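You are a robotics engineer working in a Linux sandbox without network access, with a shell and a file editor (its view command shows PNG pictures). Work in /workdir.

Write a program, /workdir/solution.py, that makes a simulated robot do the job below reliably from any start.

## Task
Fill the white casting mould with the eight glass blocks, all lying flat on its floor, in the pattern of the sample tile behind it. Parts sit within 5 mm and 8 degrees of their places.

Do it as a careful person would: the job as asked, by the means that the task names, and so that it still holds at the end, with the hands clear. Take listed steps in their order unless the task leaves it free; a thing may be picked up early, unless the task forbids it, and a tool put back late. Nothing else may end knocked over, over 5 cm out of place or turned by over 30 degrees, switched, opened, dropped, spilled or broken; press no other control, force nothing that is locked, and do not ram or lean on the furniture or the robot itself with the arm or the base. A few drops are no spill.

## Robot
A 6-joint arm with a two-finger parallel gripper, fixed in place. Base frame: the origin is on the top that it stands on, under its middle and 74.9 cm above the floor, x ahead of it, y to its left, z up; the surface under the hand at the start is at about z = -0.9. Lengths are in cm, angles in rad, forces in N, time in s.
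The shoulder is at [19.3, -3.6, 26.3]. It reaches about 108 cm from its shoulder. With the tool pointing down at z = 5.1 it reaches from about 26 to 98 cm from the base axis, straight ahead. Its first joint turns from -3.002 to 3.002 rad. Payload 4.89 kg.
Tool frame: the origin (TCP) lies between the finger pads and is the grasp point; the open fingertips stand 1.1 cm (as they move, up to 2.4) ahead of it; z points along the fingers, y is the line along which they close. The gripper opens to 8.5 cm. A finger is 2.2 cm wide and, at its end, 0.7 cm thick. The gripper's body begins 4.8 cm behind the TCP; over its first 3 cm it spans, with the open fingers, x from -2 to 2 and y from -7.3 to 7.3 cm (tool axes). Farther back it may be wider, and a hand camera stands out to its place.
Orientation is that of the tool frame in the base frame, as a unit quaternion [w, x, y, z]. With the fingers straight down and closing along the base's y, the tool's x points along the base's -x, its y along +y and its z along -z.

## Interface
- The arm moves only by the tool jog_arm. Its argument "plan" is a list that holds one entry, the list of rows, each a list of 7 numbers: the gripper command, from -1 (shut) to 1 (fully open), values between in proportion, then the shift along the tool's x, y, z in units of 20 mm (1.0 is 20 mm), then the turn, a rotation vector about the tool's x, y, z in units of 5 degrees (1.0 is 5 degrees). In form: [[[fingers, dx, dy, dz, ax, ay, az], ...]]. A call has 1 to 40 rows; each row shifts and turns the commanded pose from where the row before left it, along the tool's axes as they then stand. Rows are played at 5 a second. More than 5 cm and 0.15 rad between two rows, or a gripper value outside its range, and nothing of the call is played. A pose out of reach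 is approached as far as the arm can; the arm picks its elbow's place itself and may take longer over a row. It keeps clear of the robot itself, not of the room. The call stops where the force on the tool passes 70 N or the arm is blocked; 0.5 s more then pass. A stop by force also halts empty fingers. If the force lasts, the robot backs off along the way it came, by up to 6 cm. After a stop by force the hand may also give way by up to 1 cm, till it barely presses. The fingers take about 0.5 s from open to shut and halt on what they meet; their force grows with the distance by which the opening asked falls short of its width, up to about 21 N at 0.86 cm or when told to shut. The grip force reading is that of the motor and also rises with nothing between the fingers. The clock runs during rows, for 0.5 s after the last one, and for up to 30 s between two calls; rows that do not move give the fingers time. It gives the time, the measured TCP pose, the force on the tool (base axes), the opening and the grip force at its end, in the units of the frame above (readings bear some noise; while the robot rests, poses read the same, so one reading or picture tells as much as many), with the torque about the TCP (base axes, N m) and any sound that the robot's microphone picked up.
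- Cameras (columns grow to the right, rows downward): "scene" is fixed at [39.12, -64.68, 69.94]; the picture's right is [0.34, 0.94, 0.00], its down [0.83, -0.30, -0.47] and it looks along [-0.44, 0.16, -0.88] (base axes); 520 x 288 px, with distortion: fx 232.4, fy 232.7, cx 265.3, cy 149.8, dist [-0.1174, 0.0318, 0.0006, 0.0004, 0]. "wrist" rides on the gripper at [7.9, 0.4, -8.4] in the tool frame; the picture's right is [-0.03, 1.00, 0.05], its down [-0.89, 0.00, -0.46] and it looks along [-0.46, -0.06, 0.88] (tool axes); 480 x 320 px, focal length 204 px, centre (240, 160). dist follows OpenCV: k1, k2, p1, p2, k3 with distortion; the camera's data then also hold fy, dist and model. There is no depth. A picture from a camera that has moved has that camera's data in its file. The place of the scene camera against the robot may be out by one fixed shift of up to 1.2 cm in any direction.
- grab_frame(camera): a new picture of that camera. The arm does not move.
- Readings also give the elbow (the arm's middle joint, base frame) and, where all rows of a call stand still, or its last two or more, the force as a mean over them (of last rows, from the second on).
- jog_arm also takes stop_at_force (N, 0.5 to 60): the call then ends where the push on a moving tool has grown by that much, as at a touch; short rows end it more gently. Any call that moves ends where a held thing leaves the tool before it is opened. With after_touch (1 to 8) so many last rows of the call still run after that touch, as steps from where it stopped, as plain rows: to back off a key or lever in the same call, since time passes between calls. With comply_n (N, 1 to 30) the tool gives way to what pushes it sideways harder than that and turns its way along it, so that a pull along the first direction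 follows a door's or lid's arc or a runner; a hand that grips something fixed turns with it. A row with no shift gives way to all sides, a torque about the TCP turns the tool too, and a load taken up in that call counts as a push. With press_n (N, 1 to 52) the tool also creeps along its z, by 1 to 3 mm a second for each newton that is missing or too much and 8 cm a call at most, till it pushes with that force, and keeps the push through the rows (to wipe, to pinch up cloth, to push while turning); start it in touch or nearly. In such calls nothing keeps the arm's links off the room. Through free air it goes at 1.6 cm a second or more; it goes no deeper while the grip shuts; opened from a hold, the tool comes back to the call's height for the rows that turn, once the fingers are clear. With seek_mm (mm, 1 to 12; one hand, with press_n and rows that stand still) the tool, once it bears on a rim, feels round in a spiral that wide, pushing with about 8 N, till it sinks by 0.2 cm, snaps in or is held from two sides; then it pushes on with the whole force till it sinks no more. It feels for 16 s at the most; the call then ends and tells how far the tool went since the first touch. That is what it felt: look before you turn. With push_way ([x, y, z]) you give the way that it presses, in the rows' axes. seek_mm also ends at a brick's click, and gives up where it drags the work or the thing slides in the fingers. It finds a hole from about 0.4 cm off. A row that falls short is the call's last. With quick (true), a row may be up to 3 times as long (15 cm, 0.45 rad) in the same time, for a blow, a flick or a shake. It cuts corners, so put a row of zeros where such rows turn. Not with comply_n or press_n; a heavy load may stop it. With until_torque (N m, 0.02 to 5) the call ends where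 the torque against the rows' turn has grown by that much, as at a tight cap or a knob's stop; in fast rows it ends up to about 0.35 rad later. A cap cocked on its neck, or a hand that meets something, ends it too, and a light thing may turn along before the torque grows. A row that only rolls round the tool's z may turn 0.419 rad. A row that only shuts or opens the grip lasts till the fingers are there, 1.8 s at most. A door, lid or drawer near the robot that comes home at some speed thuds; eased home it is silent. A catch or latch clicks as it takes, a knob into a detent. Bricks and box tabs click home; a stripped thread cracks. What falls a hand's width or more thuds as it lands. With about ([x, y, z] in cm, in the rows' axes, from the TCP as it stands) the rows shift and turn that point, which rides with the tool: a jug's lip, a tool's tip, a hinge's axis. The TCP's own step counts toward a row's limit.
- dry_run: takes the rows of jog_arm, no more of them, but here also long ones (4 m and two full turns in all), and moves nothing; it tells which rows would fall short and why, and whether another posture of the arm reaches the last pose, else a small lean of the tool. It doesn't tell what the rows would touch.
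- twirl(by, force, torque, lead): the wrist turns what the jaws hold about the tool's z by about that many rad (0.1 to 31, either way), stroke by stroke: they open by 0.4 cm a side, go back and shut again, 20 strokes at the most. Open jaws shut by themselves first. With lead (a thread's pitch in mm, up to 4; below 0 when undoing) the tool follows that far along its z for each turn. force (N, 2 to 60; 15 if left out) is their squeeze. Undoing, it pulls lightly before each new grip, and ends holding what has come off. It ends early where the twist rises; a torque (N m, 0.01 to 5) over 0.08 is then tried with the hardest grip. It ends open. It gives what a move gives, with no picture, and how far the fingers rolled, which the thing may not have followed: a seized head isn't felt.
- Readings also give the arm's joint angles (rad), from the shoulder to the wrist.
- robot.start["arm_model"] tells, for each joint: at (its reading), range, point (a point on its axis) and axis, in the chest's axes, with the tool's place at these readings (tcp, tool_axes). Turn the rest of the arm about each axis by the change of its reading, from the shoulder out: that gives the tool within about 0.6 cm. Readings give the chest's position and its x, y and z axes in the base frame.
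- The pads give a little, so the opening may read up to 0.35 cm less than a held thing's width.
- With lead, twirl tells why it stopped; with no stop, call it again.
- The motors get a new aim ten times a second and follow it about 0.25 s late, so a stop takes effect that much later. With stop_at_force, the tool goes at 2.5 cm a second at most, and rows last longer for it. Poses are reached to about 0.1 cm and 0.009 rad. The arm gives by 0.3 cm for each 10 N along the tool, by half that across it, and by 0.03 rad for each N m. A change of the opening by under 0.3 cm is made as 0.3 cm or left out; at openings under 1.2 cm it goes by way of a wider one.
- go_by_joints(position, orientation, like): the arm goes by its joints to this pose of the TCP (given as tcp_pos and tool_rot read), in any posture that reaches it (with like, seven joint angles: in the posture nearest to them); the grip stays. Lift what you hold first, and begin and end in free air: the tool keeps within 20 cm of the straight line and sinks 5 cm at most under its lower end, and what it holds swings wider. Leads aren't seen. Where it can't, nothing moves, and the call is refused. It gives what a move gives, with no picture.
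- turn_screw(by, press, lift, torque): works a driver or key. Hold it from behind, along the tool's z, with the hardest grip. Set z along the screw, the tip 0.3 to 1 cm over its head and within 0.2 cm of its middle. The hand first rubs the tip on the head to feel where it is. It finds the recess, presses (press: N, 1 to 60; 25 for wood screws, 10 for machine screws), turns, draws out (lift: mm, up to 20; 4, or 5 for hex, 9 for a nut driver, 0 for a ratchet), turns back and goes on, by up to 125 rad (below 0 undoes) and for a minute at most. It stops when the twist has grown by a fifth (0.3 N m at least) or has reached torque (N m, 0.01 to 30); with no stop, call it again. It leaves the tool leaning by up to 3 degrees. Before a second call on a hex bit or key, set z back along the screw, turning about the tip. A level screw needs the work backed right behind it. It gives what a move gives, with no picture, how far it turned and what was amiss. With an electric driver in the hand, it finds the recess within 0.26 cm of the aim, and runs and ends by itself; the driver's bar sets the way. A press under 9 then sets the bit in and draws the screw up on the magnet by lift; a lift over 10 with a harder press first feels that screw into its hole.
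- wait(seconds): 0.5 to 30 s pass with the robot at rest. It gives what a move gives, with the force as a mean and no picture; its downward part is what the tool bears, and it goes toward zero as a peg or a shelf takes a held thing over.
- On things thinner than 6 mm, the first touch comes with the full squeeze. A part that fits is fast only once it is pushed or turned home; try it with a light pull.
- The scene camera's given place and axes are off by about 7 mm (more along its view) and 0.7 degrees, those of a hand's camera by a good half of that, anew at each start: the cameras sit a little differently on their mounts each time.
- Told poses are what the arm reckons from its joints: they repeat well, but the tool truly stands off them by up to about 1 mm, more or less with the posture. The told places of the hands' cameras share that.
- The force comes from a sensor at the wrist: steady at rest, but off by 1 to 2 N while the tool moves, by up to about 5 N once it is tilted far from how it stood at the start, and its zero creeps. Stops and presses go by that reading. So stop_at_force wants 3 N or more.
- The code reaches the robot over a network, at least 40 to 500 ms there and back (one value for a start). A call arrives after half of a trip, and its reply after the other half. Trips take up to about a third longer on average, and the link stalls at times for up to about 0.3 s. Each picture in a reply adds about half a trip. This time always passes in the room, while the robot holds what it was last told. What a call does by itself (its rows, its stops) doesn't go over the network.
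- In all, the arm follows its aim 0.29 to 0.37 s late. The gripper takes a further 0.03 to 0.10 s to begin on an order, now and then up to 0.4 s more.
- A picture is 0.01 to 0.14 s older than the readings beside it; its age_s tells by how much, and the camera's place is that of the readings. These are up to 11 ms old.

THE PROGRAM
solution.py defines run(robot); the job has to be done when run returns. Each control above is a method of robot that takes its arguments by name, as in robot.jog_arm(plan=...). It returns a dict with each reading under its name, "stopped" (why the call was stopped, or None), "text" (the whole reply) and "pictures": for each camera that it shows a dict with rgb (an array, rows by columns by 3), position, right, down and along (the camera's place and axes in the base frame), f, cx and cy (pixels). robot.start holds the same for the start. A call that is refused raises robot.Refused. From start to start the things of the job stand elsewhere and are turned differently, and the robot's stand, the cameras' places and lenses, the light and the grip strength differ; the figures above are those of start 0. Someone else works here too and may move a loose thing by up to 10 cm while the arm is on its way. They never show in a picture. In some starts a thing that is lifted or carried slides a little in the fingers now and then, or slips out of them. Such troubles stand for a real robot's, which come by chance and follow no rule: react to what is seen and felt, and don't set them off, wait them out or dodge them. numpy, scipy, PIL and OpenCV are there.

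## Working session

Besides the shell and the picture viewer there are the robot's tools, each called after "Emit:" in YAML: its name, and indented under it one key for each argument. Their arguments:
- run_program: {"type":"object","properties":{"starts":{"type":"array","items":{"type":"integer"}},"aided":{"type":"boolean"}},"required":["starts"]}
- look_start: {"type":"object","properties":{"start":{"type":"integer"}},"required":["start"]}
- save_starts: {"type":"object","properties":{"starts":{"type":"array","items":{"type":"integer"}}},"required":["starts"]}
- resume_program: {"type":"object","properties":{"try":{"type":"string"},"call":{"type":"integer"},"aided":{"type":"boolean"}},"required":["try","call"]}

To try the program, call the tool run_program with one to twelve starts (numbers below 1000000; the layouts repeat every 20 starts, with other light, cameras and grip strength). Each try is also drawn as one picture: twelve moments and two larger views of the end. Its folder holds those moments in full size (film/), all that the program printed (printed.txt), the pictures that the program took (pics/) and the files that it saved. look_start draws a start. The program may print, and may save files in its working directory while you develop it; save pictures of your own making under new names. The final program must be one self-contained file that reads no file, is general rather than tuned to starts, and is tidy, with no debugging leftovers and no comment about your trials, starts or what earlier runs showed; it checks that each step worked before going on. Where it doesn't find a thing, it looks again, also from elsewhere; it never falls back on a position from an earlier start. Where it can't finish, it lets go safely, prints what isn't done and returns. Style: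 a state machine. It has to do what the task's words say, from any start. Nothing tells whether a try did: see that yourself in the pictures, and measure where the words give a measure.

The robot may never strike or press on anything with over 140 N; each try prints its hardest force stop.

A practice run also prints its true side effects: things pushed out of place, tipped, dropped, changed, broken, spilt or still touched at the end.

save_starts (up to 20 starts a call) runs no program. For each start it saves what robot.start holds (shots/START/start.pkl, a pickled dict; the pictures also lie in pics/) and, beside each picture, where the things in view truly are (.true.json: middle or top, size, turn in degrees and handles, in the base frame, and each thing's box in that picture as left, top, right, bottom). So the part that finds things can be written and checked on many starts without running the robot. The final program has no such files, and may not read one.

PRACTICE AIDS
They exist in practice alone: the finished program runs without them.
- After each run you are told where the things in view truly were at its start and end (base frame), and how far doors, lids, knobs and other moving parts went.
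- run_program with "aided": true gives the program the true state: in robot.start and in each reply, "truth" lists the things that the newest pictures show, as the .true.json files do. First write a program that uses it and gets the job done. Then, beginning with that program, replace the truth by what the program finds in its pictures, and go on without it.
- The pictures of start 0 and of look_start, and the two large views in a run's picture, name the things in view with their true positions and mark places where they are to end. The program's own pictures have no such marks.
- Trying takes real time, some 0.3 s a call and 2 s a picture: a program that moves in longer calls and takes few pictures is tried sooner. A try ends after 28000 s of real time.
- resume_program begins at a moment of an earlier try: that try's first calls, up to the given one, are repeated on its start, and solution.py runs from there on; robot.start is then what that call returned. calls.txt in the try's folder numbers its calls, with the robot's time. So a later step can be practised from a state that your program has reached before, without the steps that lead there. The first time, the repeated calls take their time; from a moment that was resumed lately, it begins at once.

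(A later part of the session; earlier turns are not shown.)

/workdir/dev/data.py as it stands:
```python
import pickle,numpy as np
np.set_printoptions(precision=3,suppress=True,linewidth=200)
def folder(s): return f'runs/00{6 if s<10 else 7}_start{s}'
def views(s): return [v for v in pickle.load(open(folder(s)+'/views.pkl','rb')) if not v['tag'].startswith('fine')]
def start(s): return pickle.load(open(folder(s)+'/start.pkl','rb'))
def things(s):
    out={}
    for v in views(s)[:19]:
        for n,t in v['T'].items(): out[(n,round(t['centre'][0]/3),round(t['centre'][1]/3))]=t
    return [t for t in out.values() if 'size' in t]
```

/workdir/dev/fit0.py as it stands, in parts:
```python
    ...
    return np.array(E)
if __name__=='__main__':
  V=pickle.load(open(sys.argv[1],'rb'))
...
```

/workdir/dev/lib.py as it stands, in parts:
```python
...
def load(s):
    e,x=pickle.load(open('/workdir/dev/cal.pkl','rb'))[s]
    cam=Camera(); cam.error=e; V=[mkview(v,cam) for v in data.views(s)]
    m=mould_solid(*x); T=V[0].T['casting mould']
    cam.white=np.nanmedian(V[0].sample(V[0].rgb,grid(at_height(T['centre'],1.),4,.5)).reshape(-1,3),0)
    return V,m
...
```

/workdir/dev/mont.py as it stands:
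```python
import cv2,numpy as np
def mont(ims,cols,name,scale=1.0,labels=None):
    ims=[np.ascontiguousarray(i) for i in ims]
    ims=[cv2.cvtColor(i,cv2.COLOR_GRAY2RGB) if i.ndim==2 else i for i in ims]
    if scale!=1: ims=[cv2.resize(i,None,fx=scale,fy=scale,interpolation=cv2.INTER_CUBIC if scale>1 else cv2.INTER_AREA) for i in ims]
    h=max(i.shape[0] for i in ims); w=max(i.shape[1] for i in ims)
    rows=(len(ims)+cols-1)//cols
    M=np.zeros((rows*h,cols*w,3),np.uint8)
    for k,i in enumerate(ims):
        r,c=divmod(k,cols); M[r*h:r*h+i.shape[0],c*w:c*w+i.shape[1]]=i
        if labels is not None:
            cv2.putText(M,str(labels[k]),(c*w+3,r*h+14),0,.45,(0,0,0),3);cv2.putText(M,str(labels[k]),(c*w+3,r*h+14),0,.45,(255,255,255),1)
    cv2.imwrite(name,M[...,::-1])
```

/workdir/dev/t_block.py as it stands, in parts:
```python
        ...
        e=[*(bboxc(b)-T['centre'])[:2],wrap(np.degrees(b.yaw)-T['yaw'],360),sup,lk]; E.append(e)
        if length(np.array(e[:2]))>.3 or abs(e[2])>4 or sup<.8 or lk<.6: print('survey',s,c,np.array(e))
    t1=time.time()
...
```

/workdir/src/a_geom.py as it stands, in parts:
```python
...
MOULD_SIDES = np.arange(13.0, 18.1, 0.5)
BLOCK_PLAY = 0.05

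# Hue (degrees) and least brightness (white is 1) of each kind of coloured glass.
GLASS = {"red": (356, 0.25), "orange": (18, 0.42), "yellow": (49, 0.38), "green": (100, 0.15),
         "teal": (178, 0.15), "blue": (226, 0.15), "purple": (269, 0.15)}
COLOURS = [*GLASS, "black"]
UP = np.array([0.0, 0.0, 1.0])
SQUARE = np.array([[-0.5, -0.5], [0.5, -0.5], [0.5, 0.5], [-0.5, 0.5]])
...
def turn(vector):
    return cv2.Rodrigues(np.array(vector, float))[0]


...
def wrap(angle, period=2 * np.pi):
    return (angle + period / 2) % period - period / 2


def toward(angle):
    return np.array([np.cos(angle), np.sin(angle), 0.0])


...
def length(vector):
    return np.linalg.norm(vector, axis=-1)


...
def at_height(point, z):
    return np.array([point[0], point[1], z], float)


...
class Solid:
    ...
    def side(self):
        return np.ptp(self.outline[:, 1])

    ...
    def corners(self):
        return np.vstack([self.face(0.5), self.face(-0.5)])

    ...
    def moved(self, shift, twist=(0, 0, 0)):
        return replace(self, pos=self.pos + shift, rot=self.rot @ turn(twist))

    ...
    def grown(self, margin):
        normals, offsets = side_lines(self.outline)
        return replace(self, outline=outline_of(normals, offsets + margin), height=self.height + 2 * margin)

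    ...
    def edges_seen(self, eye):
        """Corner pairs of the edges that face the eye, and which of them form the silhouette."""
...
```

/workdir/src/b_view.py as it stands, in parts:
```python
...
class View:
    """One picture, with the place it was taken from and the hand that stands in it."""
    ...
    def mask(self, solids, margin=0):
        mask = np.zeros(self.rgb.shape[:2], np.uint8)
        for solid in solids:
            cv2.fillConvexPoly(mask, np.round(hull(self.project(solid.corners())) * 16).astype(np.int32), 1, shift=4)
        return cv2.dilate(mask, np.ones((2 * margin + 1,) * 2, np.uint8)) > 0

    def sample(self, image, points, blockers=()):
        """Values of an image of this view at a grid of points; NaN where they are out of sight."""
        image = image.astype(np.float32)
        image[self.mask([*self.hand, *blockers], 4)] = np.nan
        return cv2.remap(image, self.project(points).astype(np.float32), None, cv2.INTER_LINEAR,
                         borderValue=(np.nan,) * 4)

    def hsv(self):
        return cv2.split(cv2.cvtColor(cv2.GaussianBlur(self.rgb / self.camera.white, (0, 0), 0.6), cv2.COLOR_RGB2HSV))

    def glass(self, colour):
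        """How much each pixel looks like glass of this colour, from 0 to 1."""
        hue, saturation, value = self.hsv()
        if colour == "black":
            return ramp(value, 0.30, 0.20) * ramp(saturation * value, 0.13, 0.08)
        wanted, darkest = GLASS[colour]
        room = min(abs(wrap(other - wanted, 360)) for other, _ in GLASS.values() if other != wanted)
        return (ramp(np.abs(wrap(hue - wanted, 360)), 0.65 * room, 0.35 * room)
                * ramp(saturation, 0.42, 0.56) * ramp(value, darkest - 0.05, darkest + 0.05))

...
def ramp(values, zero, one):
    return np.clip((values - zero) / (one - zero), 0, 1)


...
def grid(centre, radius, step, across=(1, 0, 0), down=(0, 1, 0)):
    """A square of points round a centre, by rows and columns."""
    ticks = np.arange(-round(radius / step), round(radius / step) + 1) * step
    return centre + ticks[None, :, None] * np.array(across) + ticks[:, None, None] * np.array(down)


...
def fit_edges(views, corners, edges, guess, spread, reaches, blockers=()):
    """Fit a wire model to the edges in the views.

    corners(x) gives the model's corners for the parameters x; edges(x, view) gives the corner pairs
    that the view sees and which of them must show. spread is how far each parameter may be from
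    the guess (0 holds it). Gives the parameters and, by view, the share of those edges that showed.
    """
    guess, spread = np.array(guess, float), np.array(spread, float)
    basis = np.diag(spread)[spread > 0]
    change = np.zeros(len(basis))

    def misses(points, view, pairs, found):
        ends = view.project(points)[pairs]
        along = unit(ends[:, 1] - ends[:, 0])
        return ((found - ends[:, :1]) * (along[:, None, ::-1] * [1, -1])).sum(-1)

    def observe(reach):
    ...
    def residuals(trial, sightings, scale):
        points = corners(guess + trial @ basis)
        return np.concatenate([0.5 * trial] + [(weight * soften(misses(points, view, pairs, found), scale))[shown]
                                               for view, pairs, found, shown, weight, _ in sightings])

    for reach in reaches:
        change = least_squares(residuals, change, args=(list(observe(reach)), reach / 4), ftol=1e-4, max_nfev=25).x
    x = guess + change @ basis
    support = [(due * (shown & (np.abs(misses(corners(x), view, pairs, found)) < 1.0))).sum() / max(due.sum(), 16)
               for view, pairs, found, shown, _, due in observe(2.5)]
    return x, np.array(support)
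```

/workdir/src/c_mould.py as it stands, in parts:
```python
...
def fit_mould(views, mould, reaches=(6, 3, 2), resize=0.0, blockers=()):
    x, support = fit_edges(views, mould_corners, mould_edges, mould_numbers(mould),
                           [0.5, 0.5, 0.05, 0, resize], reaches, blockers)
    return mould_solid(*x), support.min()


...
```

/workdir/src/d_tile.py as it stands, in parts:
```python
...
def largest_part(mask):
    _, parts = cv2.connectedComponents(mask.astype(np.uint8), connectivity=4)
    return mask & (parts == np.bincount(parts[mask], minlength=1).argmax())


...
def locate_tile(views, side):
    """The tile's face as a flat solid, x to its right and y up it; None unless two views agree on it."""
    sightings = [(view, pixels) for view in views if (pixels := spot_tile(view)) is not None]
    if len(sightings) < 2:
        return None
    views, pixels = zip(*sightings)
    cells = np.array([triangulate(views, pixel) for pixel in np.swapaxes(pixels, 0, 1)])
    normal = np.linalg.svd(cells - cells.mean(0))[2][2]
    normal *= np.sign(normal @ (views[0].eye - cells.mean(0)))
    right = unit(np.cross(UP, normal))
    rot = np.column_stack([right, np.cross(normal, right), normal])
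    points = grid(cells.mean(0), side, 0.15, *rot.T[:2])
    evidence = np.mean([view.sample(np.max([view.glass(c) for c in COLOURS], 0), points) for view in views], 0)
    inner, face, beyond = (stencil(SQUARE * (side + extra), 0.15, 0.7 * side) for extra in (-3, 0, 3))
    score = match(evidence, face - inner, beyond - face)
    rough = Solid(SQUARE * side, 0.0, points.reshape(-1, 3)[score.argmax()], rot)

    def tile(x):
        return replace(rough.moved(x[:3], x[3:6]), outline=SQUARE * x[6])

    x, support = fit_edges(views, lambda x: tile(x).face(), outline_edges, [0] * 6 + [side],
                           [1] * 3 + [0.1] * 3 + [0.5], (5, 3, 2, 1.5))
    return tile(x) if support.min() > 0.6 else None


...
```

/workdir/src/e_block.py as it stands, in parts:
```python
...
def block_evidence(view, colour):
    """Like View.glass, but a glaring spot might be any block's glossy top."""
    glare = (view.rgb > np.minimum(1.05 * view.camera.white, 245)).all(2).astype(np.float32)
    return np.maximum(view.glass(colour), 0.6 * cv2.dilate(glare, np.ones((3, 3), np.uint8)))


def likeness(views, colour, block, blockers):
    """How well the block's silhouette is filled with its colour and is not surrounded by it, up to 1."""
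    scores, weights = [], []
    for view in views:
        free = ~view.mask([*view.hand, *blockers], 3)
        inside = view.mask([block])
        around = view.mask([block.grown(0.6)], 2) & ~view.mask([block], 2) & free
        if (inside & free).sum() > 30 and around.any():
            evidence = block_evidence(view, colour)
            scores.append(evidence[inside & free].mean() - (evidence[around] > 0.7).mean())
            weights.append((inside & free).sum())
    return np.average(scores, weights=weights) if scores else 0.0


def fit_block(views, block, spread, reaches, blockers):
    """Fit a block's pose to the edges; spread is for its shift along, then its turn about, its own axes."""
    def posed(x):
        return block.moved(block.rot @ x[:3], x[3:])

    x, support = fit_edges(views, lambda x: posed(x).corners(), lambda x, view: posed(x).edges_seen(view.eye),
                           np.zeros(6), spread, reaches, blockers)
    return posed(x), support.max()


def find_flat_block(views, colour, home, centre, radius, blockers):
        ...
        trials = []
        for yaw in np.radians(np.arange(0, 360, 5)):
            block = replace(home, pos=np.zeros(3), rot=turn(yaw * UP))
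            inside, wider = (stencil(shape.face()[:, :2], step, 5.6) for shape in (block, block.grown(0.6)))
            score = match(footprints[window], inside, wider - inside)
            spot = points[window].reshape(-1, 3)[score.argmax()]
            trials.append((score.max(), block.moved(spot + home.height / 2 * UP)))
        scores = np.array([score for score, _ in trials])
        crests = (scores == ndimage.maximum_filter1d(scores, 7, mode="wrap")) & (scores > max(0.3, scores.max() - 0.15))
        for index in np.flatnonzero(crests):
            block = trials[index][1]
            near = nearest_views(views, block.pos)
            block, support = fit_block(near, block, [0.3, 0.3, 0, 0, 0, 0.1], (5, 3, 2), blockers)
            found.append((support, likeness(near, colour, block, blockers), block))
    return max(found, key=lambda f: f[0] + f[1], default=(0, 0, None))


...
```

View /workdir/v/a.png

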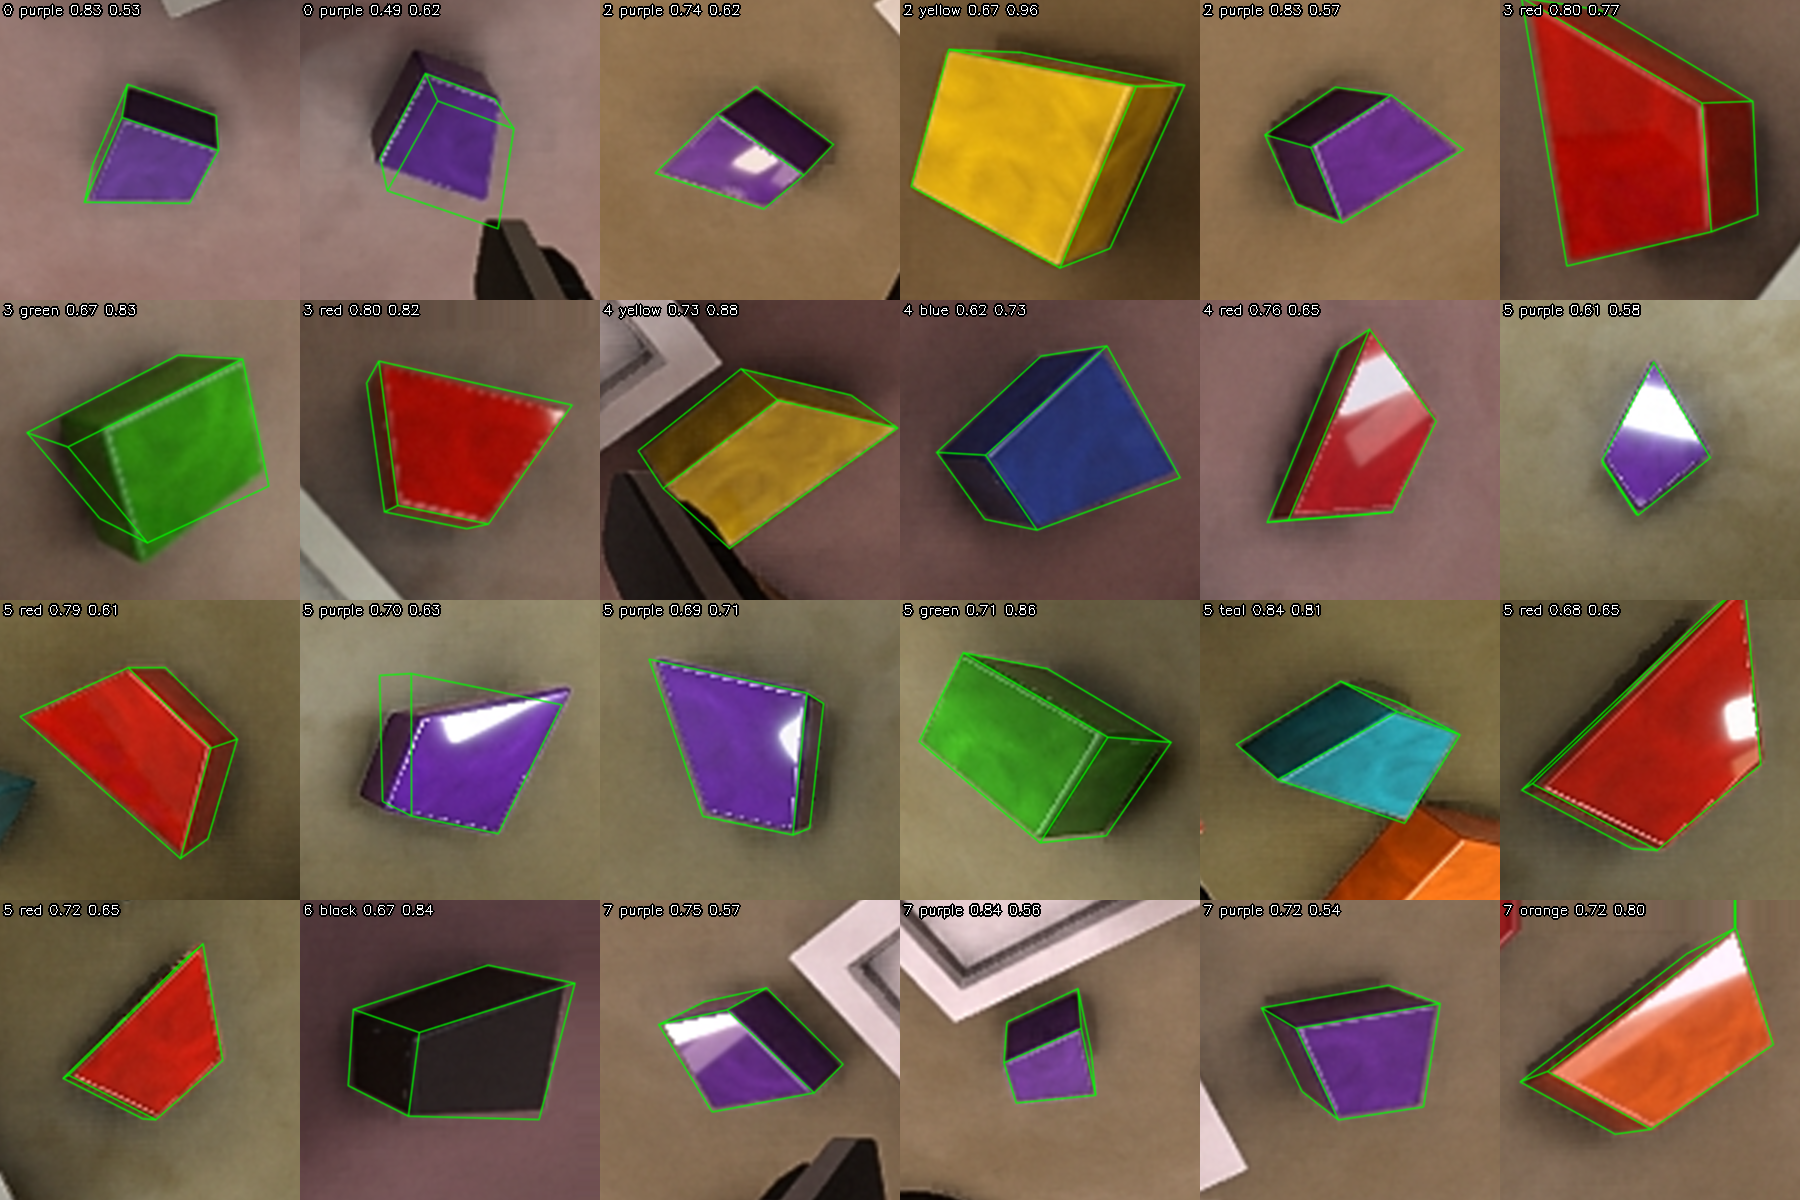

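```bash
cd /workdir; cat > dev/ed.py <<'EOF'
def sub(f,*pairs):
    s=open('/workdir/src/'+f).read()
    for a,b in zip(pairs[::2],pairs[1::2]):
        assert s.count(a)==1,(f,s.count(a),a)
        s=s.replace(a,b)
    open('/workdir/src/'+f,'w').write(s)
EOF
cd dev; python - <<'EOF'
from ed import sub
sub('a_geom.py','''# Hue (degrees) and least brightness (white is 1) of each kind of coloured glass.
GLASS = {"red": (356, 0.25), "orange": (18, 0.42), "yellow": (49, 0.38), "green": (100, 0.15),
         "teal": (178, 0.15), "blue": (226, 0.15), "purple": (269, 0.15)}''',
'''# Coloured glass: its range of hue (degrees), least saturation and least brightness (white is 1).
GLASS = {"red": (-30, 7, 0.49, 0.22), "orange": (7, 32, 0.56, 0.42), "yellow": (37, 68, 0.56, 0.42),
         "green": (72, 138, 0.36, 0.12), "teal": (142, 204, 0.30, 0.12), "blue": (204, 247, 0.30, 0.12),
         "purple": (247, 310, 0.30, 0.12)}''',
'BLOCK_PLAY = 0.05','BLOCK_PLAY = 0.05\nBLOCK_BEVEL = 0.035')
sub('b_view.py','''        wanted, darkest = GLASS[colour]
        room = min(abs(wrap(other - wanted, 360)) for other, _ in GLASS.values() if other != wanted)
        return (ramp(np.abs(wrap(hue - wanted, 360)), 0.65 * room, 0.35 * room)
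                * ramp(saturation, 0.42, 0.56) * ramp(value, darkest - 0.05, darkest + 0.05))''',
'''        first, last, palest, darkest = GLASS[colour]
        return (ramp(np.abs(wrap(hue - (first + last) / 2, 360)) - (last - first) / 2, 3, -3)
                * ramp(saturation - palest, -0.06, 0.06) * ramp(value - darkest, -0.05, 0.05))''',
'''    support = [(due * (shown & (np.abs(misses(corners(x), view, pairs, found)) < 1.0))).sum() / max(due.sum(), 16)
               for view, pairs, found, shown, _, due in observe(2.5)]
    return x, np.array(support)''',
'''    hits, dues = np.transpose([(due[shown & (np.abs(misses(corners(x), view, pairs, found)) < 1.1)].sum(), due.sum())
                               for view, pairs, found, shown, _, due in observe(2.5)])
    return x, hits.sum() / max(dues.sum(), 16)''',
"Gives the parameters and, by view, the share of those edges that showed.","Gives the parameters and the share of those edges that showed.")
sub('c_mould.py','support.min()','support')
sub('d_tile.py','support.min() > 0.6','support > 0.8')
sub('e_block.py','''    """Like View.glass, but a glaring spot might be any block's glossy top."""
    glare = (view.rgb > np.minimum(1.05 * view.camera.white, 245)).all(2).astype(np.float32)
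    return np.maximum(view.glass(colour), 0.6 * cv2.dilate(glare, np.ones((3, 3), np.uint8)))
''','''    """How much each pixel looks like this block's top, which may glare, and its side, which may be dark."""
    glare = (view.rgb > np.minimum(1.05 * view.camera.white, 245)).all(2).astype(np.float32)
    top = np.maximum(view.glass(colour), 0.65 * cv2.dilate(glare, np.ones((3, 3), np.uint8)))
    return top, np.maximum(top, 0.65 * ramp(view.hsv()[2], 0.40, 0.30))
''',
'''            evidence = block_evidence(view, colour)
            scores.append(evidence[inside & free].mean() - (evidence[around] > 0.7).mean())''',
'''            top, side = block_evidence(view, colour)
            scores.append(side[inside & free].mean() - 2 * (top[around] > 0.7).mean())''',
'''    x, support = fit_edges(views, lambda x: posed(x).corners(), lambda x, view: posed(x).edges_seen(view.eye),
                           np.zeros(6), spread, reaches, blockers)
    return posed(x), support.max()''',
'''    x, support = fit_edges(views, lambda x: posed(x).corners(), lambda x, view: posed(x).edges_seen(view.eye),
                           np.zeros(6), spread, reaches, blockers)
    return posed(x, block), support''',
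'''    def posed(x):
        return block.moved(block.rot @ x[:3], x[3:])''','''    def posed(x, shape=block.grown(-BLOCK_BEVEL)):
        return shape.moved(block.rot @ x[:3], x[3:])''',
'''        evidence = block_evidence(view, colour)
        layers.append(np.fmin(*(view.sample(evidence, points + z * UP, blockers) for z in (0.1, home.height))))''',
'''        top, side = block_evidence(view, colour)
        layers.append(np.minimum(view.sample(top, points + home.height * UP, blockers),
                                 np.nan_to_num(view.sample(side, points + 0.1 * UP, blockers), nan=0.8)))''',
'''        crests = (scores == ndimage.maximum_filter1d(scores, 7, mode="wrap")) & (scores > max(0.3, scores.max() - 0.15))''',
'''        crests = (scores == ndimage.maximum_filter1d(scores, 5, mode="wrap")) & (scores > max(0.25, scores.max() - 0.15))''')
EOF
cd ..; sed -i 's/or sup<.8 or lk<.6/or sup<.72 or lk<.6/g' dev/t_block.py; python dev/t_block.py 0 1
```

```text
close 4 yellow [-0.2   0.57  0.77  0.62  0.76]
close 5 purple [ 0.05  0.1  -2.38  0.93  0.82]
survey 7 orange [-0.07  0.04 -0.35  0.72  0.7 ]
close 8 yellow [-0.41  0.69 -0.11  0.53  0.81]
close 10 yellow [-0.75  0.26 -0.33  0.68  0.84]
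survey 15 orange [0.06 0.07 0.89 0.76 0.55]
survey 15 black [ 0.1   0.03 -0.43  0.79  0.48]
close 17 black [0.19 0.18 0.25 1.   0.74]
7.216637849807739
160 [[0.   0.   0.01 0.72 0.59]
 [0.05 0.05 0.32 0.94 0.84]
 [0.12 0.14 1.05 1.   0.95]]
101 [[0.   0.   0.01 0.62 0.68]
 [0.04 0.04 0.32 0.98 0.88]
 [0.14 0.18 1.39 1.   0.93]]
```

View /workdir/v/a.png

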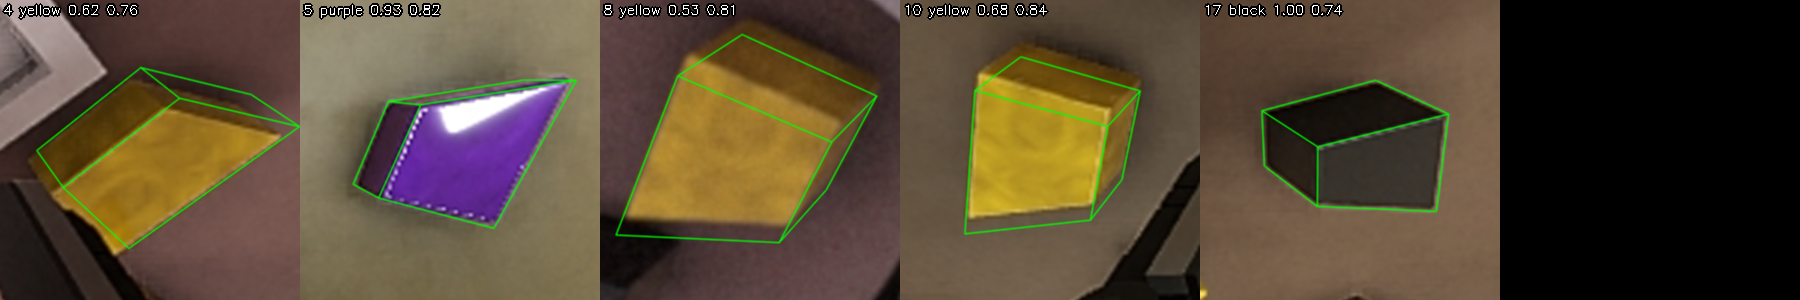

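```bash
cd /workdir/dev; python - <<'EOF'
from ed import sub
sub('b_view.py','''    def glass(self, colour):
        """How much each pixel looks like glass of this colour, from 0 to 1."""''','''    def glass(self, colour, shaded=False):
        """How much each pixel looks like glass of this colour, lit or also shaded, from 0 to 1."""''',
'''            return ramp(value, 0.30, 0.20) * ramp(saturation * value, 0.13, 0.08)
        first, last, palest, darkest = GLASS[colour]
''','''            return ramp(value * (1 + 2 * saturation), 0.45, 0.33)
        first, last, palest, darkest = np.add(GLASS[colour], np.multiply(shaded, (-12, 8, 0, -0.3)))
''')
sub('e_block.py','''np.maximum(top, 0.65 * ramp(view.hsv()[2], 0.40, 0.30))''','''np.max([top, 0.85 * view.glass(colour, shaded=True), 0.6 * ramp(view.hsv()[2], 0.4, 0.3)], 0)''')
EOF
cd ..; python dev/t_block.py 0 1 > /tmp/blk.txt &
cat > src/f_room.py <<'EOF'

# ---------------------------------------------------------------- free room

def bare_table(view, tint):
    """Pixels that surely show the bare table: wide, smooth areas of its tint."""
    smooth = np.log(cv2.GaussianBlur(view.rgb, (0, 0), 1.0) + 12)
    slope = length(np.concatenate(np.gradient(smooth, axis=(0, 1)), -1))
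    shade = (smooth - tint).mean(2)
    off_tint = length(smooth - tint - shade[..., None])
    plain = (slope < 0.06) & (off_tint < 0.14) & (shade > -1.0) & (shade < 0.55) & ~view.mask(view.hand, 6)
    return ndimage.binary_opening(plain, iterations=3)


class Room:
    """How high things may stand round a point of the table: all that no view saw through."""

    def __init__(self, views, centre):
        self.centre = centre
        ground = grid(centre, ROOM_RADIUS, 1.0)
        shown = np.array([view.sample(np.log(cv2.blur(view.rgb, (3, 3)) + 12), ground) for view in views])
        near = length(ground - centre) < 25
        tint = np.nanmedian(shown[:, near].reshape(-1, 3), 0)
        bare = [bare_table(view, tint) for view in views]
        self.bare = bare
        open_air = [sum(view.sample(mask, ground + z * UP) > 0.9 for view, mask in zip(views, bare)) >= 2
                    for z in range(ROOM_HEIGHT)]
        self.filled = ~np.logical_or.accumulate(open_air)

EOF
sed -i 's/^BLOCK_BEVEL = .*/&\nROOM_RADIUS = 60\nROOM_HEIGHT = 28/' src/a_geom.py
cat > dev/t_room.py <<'EOF'
from lib import *
ims=[];lab=[]
def truthmap(s,c,im,sc):
    for t in data.things(s):
        if 'block' in t['name']: col=(255,255,255)
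        else: col=(0,0,0)
        o=(SQUARE*t['size'][:2])@turn(np.radians(t['yaw'])*UP)[:2,:2].T
        if abs(t['size'][0]-t['size'][1])<.3 and 'mould' not in t['name']: o=np.array([toward(a)[:2] for a in np.linspace(0,6.28,20)])*t['size'][0]/2
        P=((o+t['centre'][:2]-c[:2]+ROOM_RADIUS+.5)*sc).astype(np.int32)
        cv2.polylines(im,[P],True,col,1)
        if col[0]==0: cv2.putText(im,'%d'%t['size'][2],tuple(int(x) for x in P.mean(0)-[8,-4]),0,.4,col,1)
def hmap(h,sc=4): return np.ascontiguousarray(cv2.applyColorMap(cv2.resize((np.sqrt(h/28)*235).astype(np.uint8),None,fx=sc,fy=sc,interpolation=cv2.INTER_NEAREST),cv2.COLORMAP_TURBO)[...,::-1])
if __name__=='__main__':
  for s in eval(sys.argv[1]):
    V,m=load(s); t0=time.time()
    R=Room(V[:19],at_height(m.pos,m.bottom)); print(s,time.time()-t0)
    im=hmap(R.filled.sum(0)); truthmap(s,m.pos,im,4); ims.append(im)
    for i in (0,8,16):
        a=V[i].rgb.copy(); a[R.bare[i]]=a[R.bare[i]]*.6+[0,90,60]; ims.append(a.astype(np.uint8))
  mont(ims,4,'v/b.png')
EOF
python dev/t_room.py 0,7,9,13; wait; cat /tmp/blk.txt
```

```text
0 0.8077194690704346
7 0.7705729007720947
9 0.7356414794921875
13 0.7469041347503662
close 5 purple [ 0.05  0.1  -2.38  0.93  0.82]
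survey 7 orange [-0.07  0.04 -0.35  0.72  0.7 ]
survey 15 orange [0.06 0.07 0.89 0.76 0.55]
survey 15 black [ 0.1   0.03 -0.43  0.79  0.47]
close 17 black [0.19 0.18 0.25 1.   0.83]
8.17941927909851
160 [[0.   0.   0.   0.73 0.64]
 [0.05 0.05 0.32 0.94 0.85]
 [0.12 0.14 0.92 1.   0.96]]
101 [[0.   0.   0.01 0.8  0.73]
 [0.04 0.04 0.31 0.98 0.89]
 [0.12 0.12 1.39 1.   0.96]]
```

View /workdir/v/b.png

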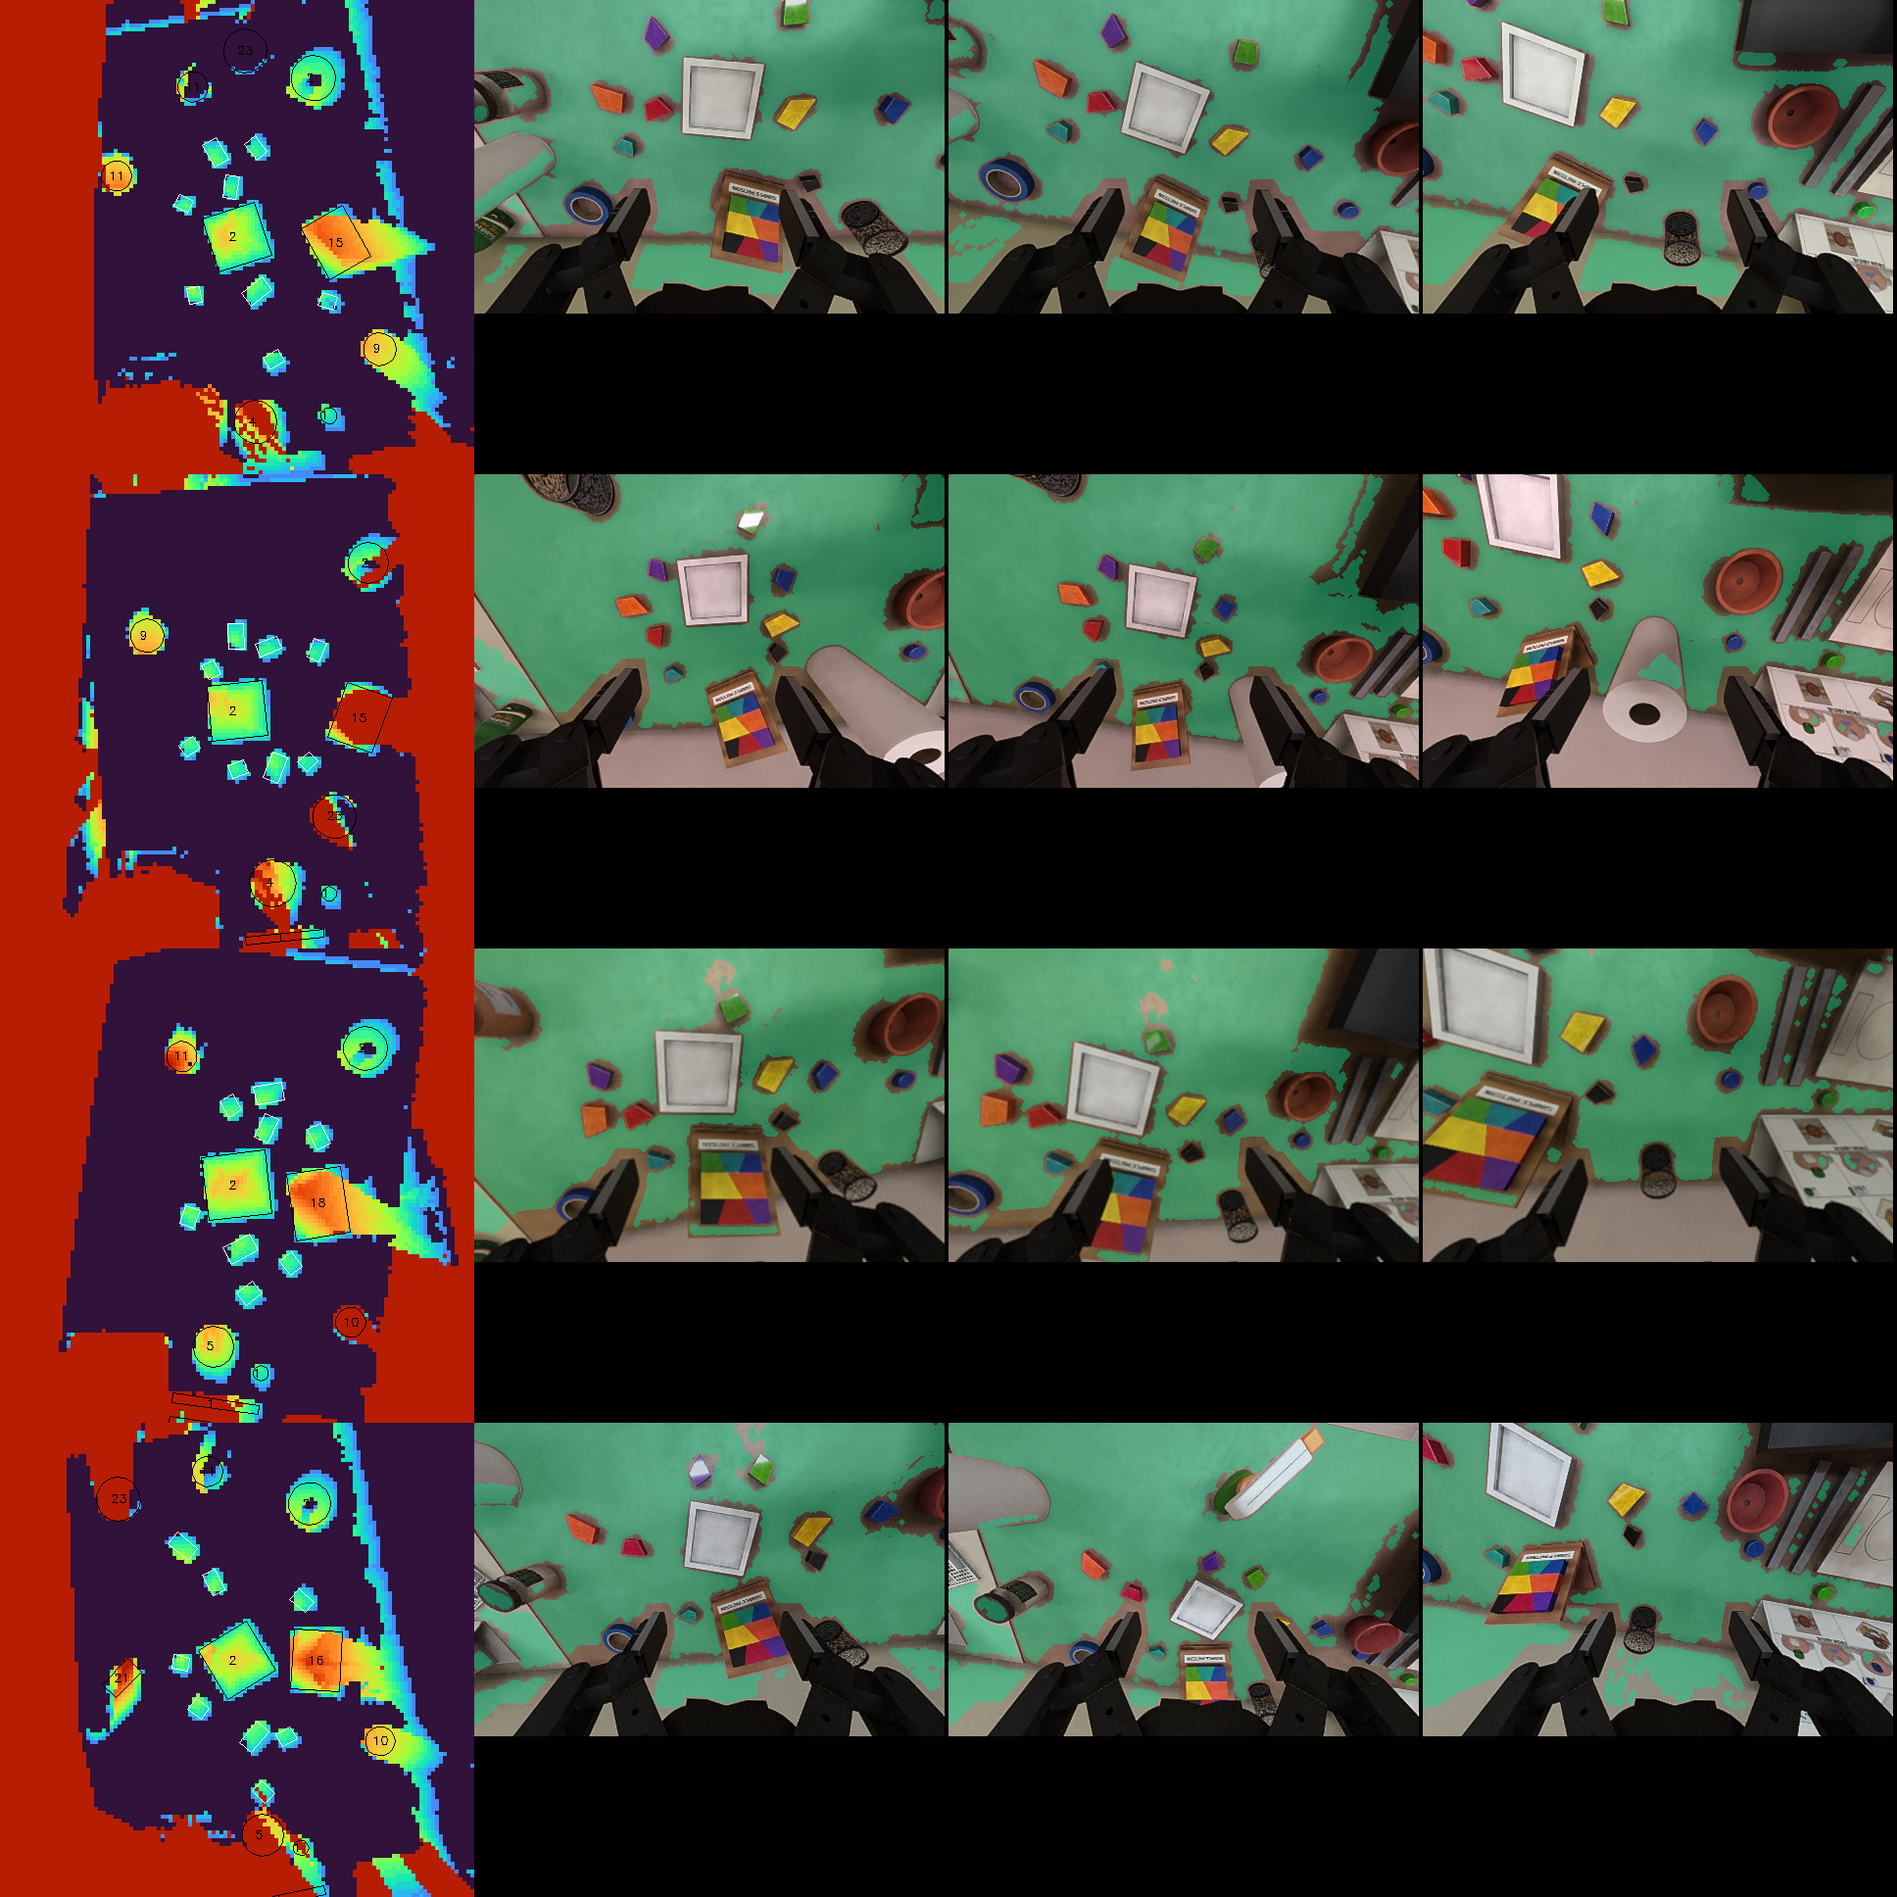

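```bash
cd /workdir/dev; python - <<'EOF'
from ed import sub
sub('f_room.py','''    return ndimage.binary_opening(plain, iterations=3)''','''    return ndimage.binary_dilation(largest_part(ndimage.binary_erosion(plain, iterations=P[2], border_value=1)), iterations=P[2])''',
'(slope < 0.06) & (off_tint < 0.14)','(slope < P[0]) & (off_tint < P[1])','def bare_table','P=[0.06,.14,4]\ndef bare_table')
EOF
cd ..; cat > dev/t_room2.py <<'EOF'
from t_room import *
import lib
D={s:load(s) for s in range(0)}
res={}
for s in range(20):
    V,m=load(s); c=at_height(m.pos,m.bottom); G=grid(c,ROOM_RADIUS,1.)
    for p in eval(sys.argv[1]):
        lib.P[:]=p
        h=Room(V[:17],c).filled.sum(0); r=res.setdefault(p,[[],[]])
        free=length(G-c)<35
        for t in data.things(s):
            d=length(G[...,:2]-t['centre'][:2]); free&=d>max(t['size'][:2])*.7+3
            if t['size'][2]>8 and length(np.array(t['centre'])-c)<48:
                f=(h[d<min(t['size'][:2])/2-.7]>.75*t['size'][2]).mean()
                if f<.85: r[0].append((s,t['name'][:7],round(float(f),2)))
        r[1].append((h[free]>6).mean())
for p,r in res.items(): print(p,round(np.mean(r[1]),3),r[0])
EOF
python dev/t_room2.py "(.06,.14,4),(.06,.10,4),(.06,.08,4)" & python dev/t_room2.py "(.045,.14,4),(.045,.10,5),(.045,.08,3)"; wait
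```

```text
(0.045, 0.14, 4) 0.003 [(1, 'kitchen', 0.43), (3, 'kitchen', 0.0), (11, 'kitchen', 0.47), (13, 'small s', 0.82), (17, 'kitchen', 0.53)]
(0.045, 0.1, 5) 0.027 [(3, 'kitchen', 0.47)]
(0.045, 0.08, 3) 0.017 [(3, 'kitchen', 0.69)]
(0.06, 0.14, 4) 0.001 [(1, 'kitchen', 0.22), (3, 'kitchen', 0.0), (11, 'kitchen', 0.05), (13, 'small s', 0.82), (17, 'kitchen', 0.5)]
(0.06, 0.1, 4) 0.006 [(1, 'kitchen', 0.77), (3, 'kitchen', 0.47)]
(0.06, 0.08, 4) 0.014 [(3, 'kitchen', 0.69)]
```

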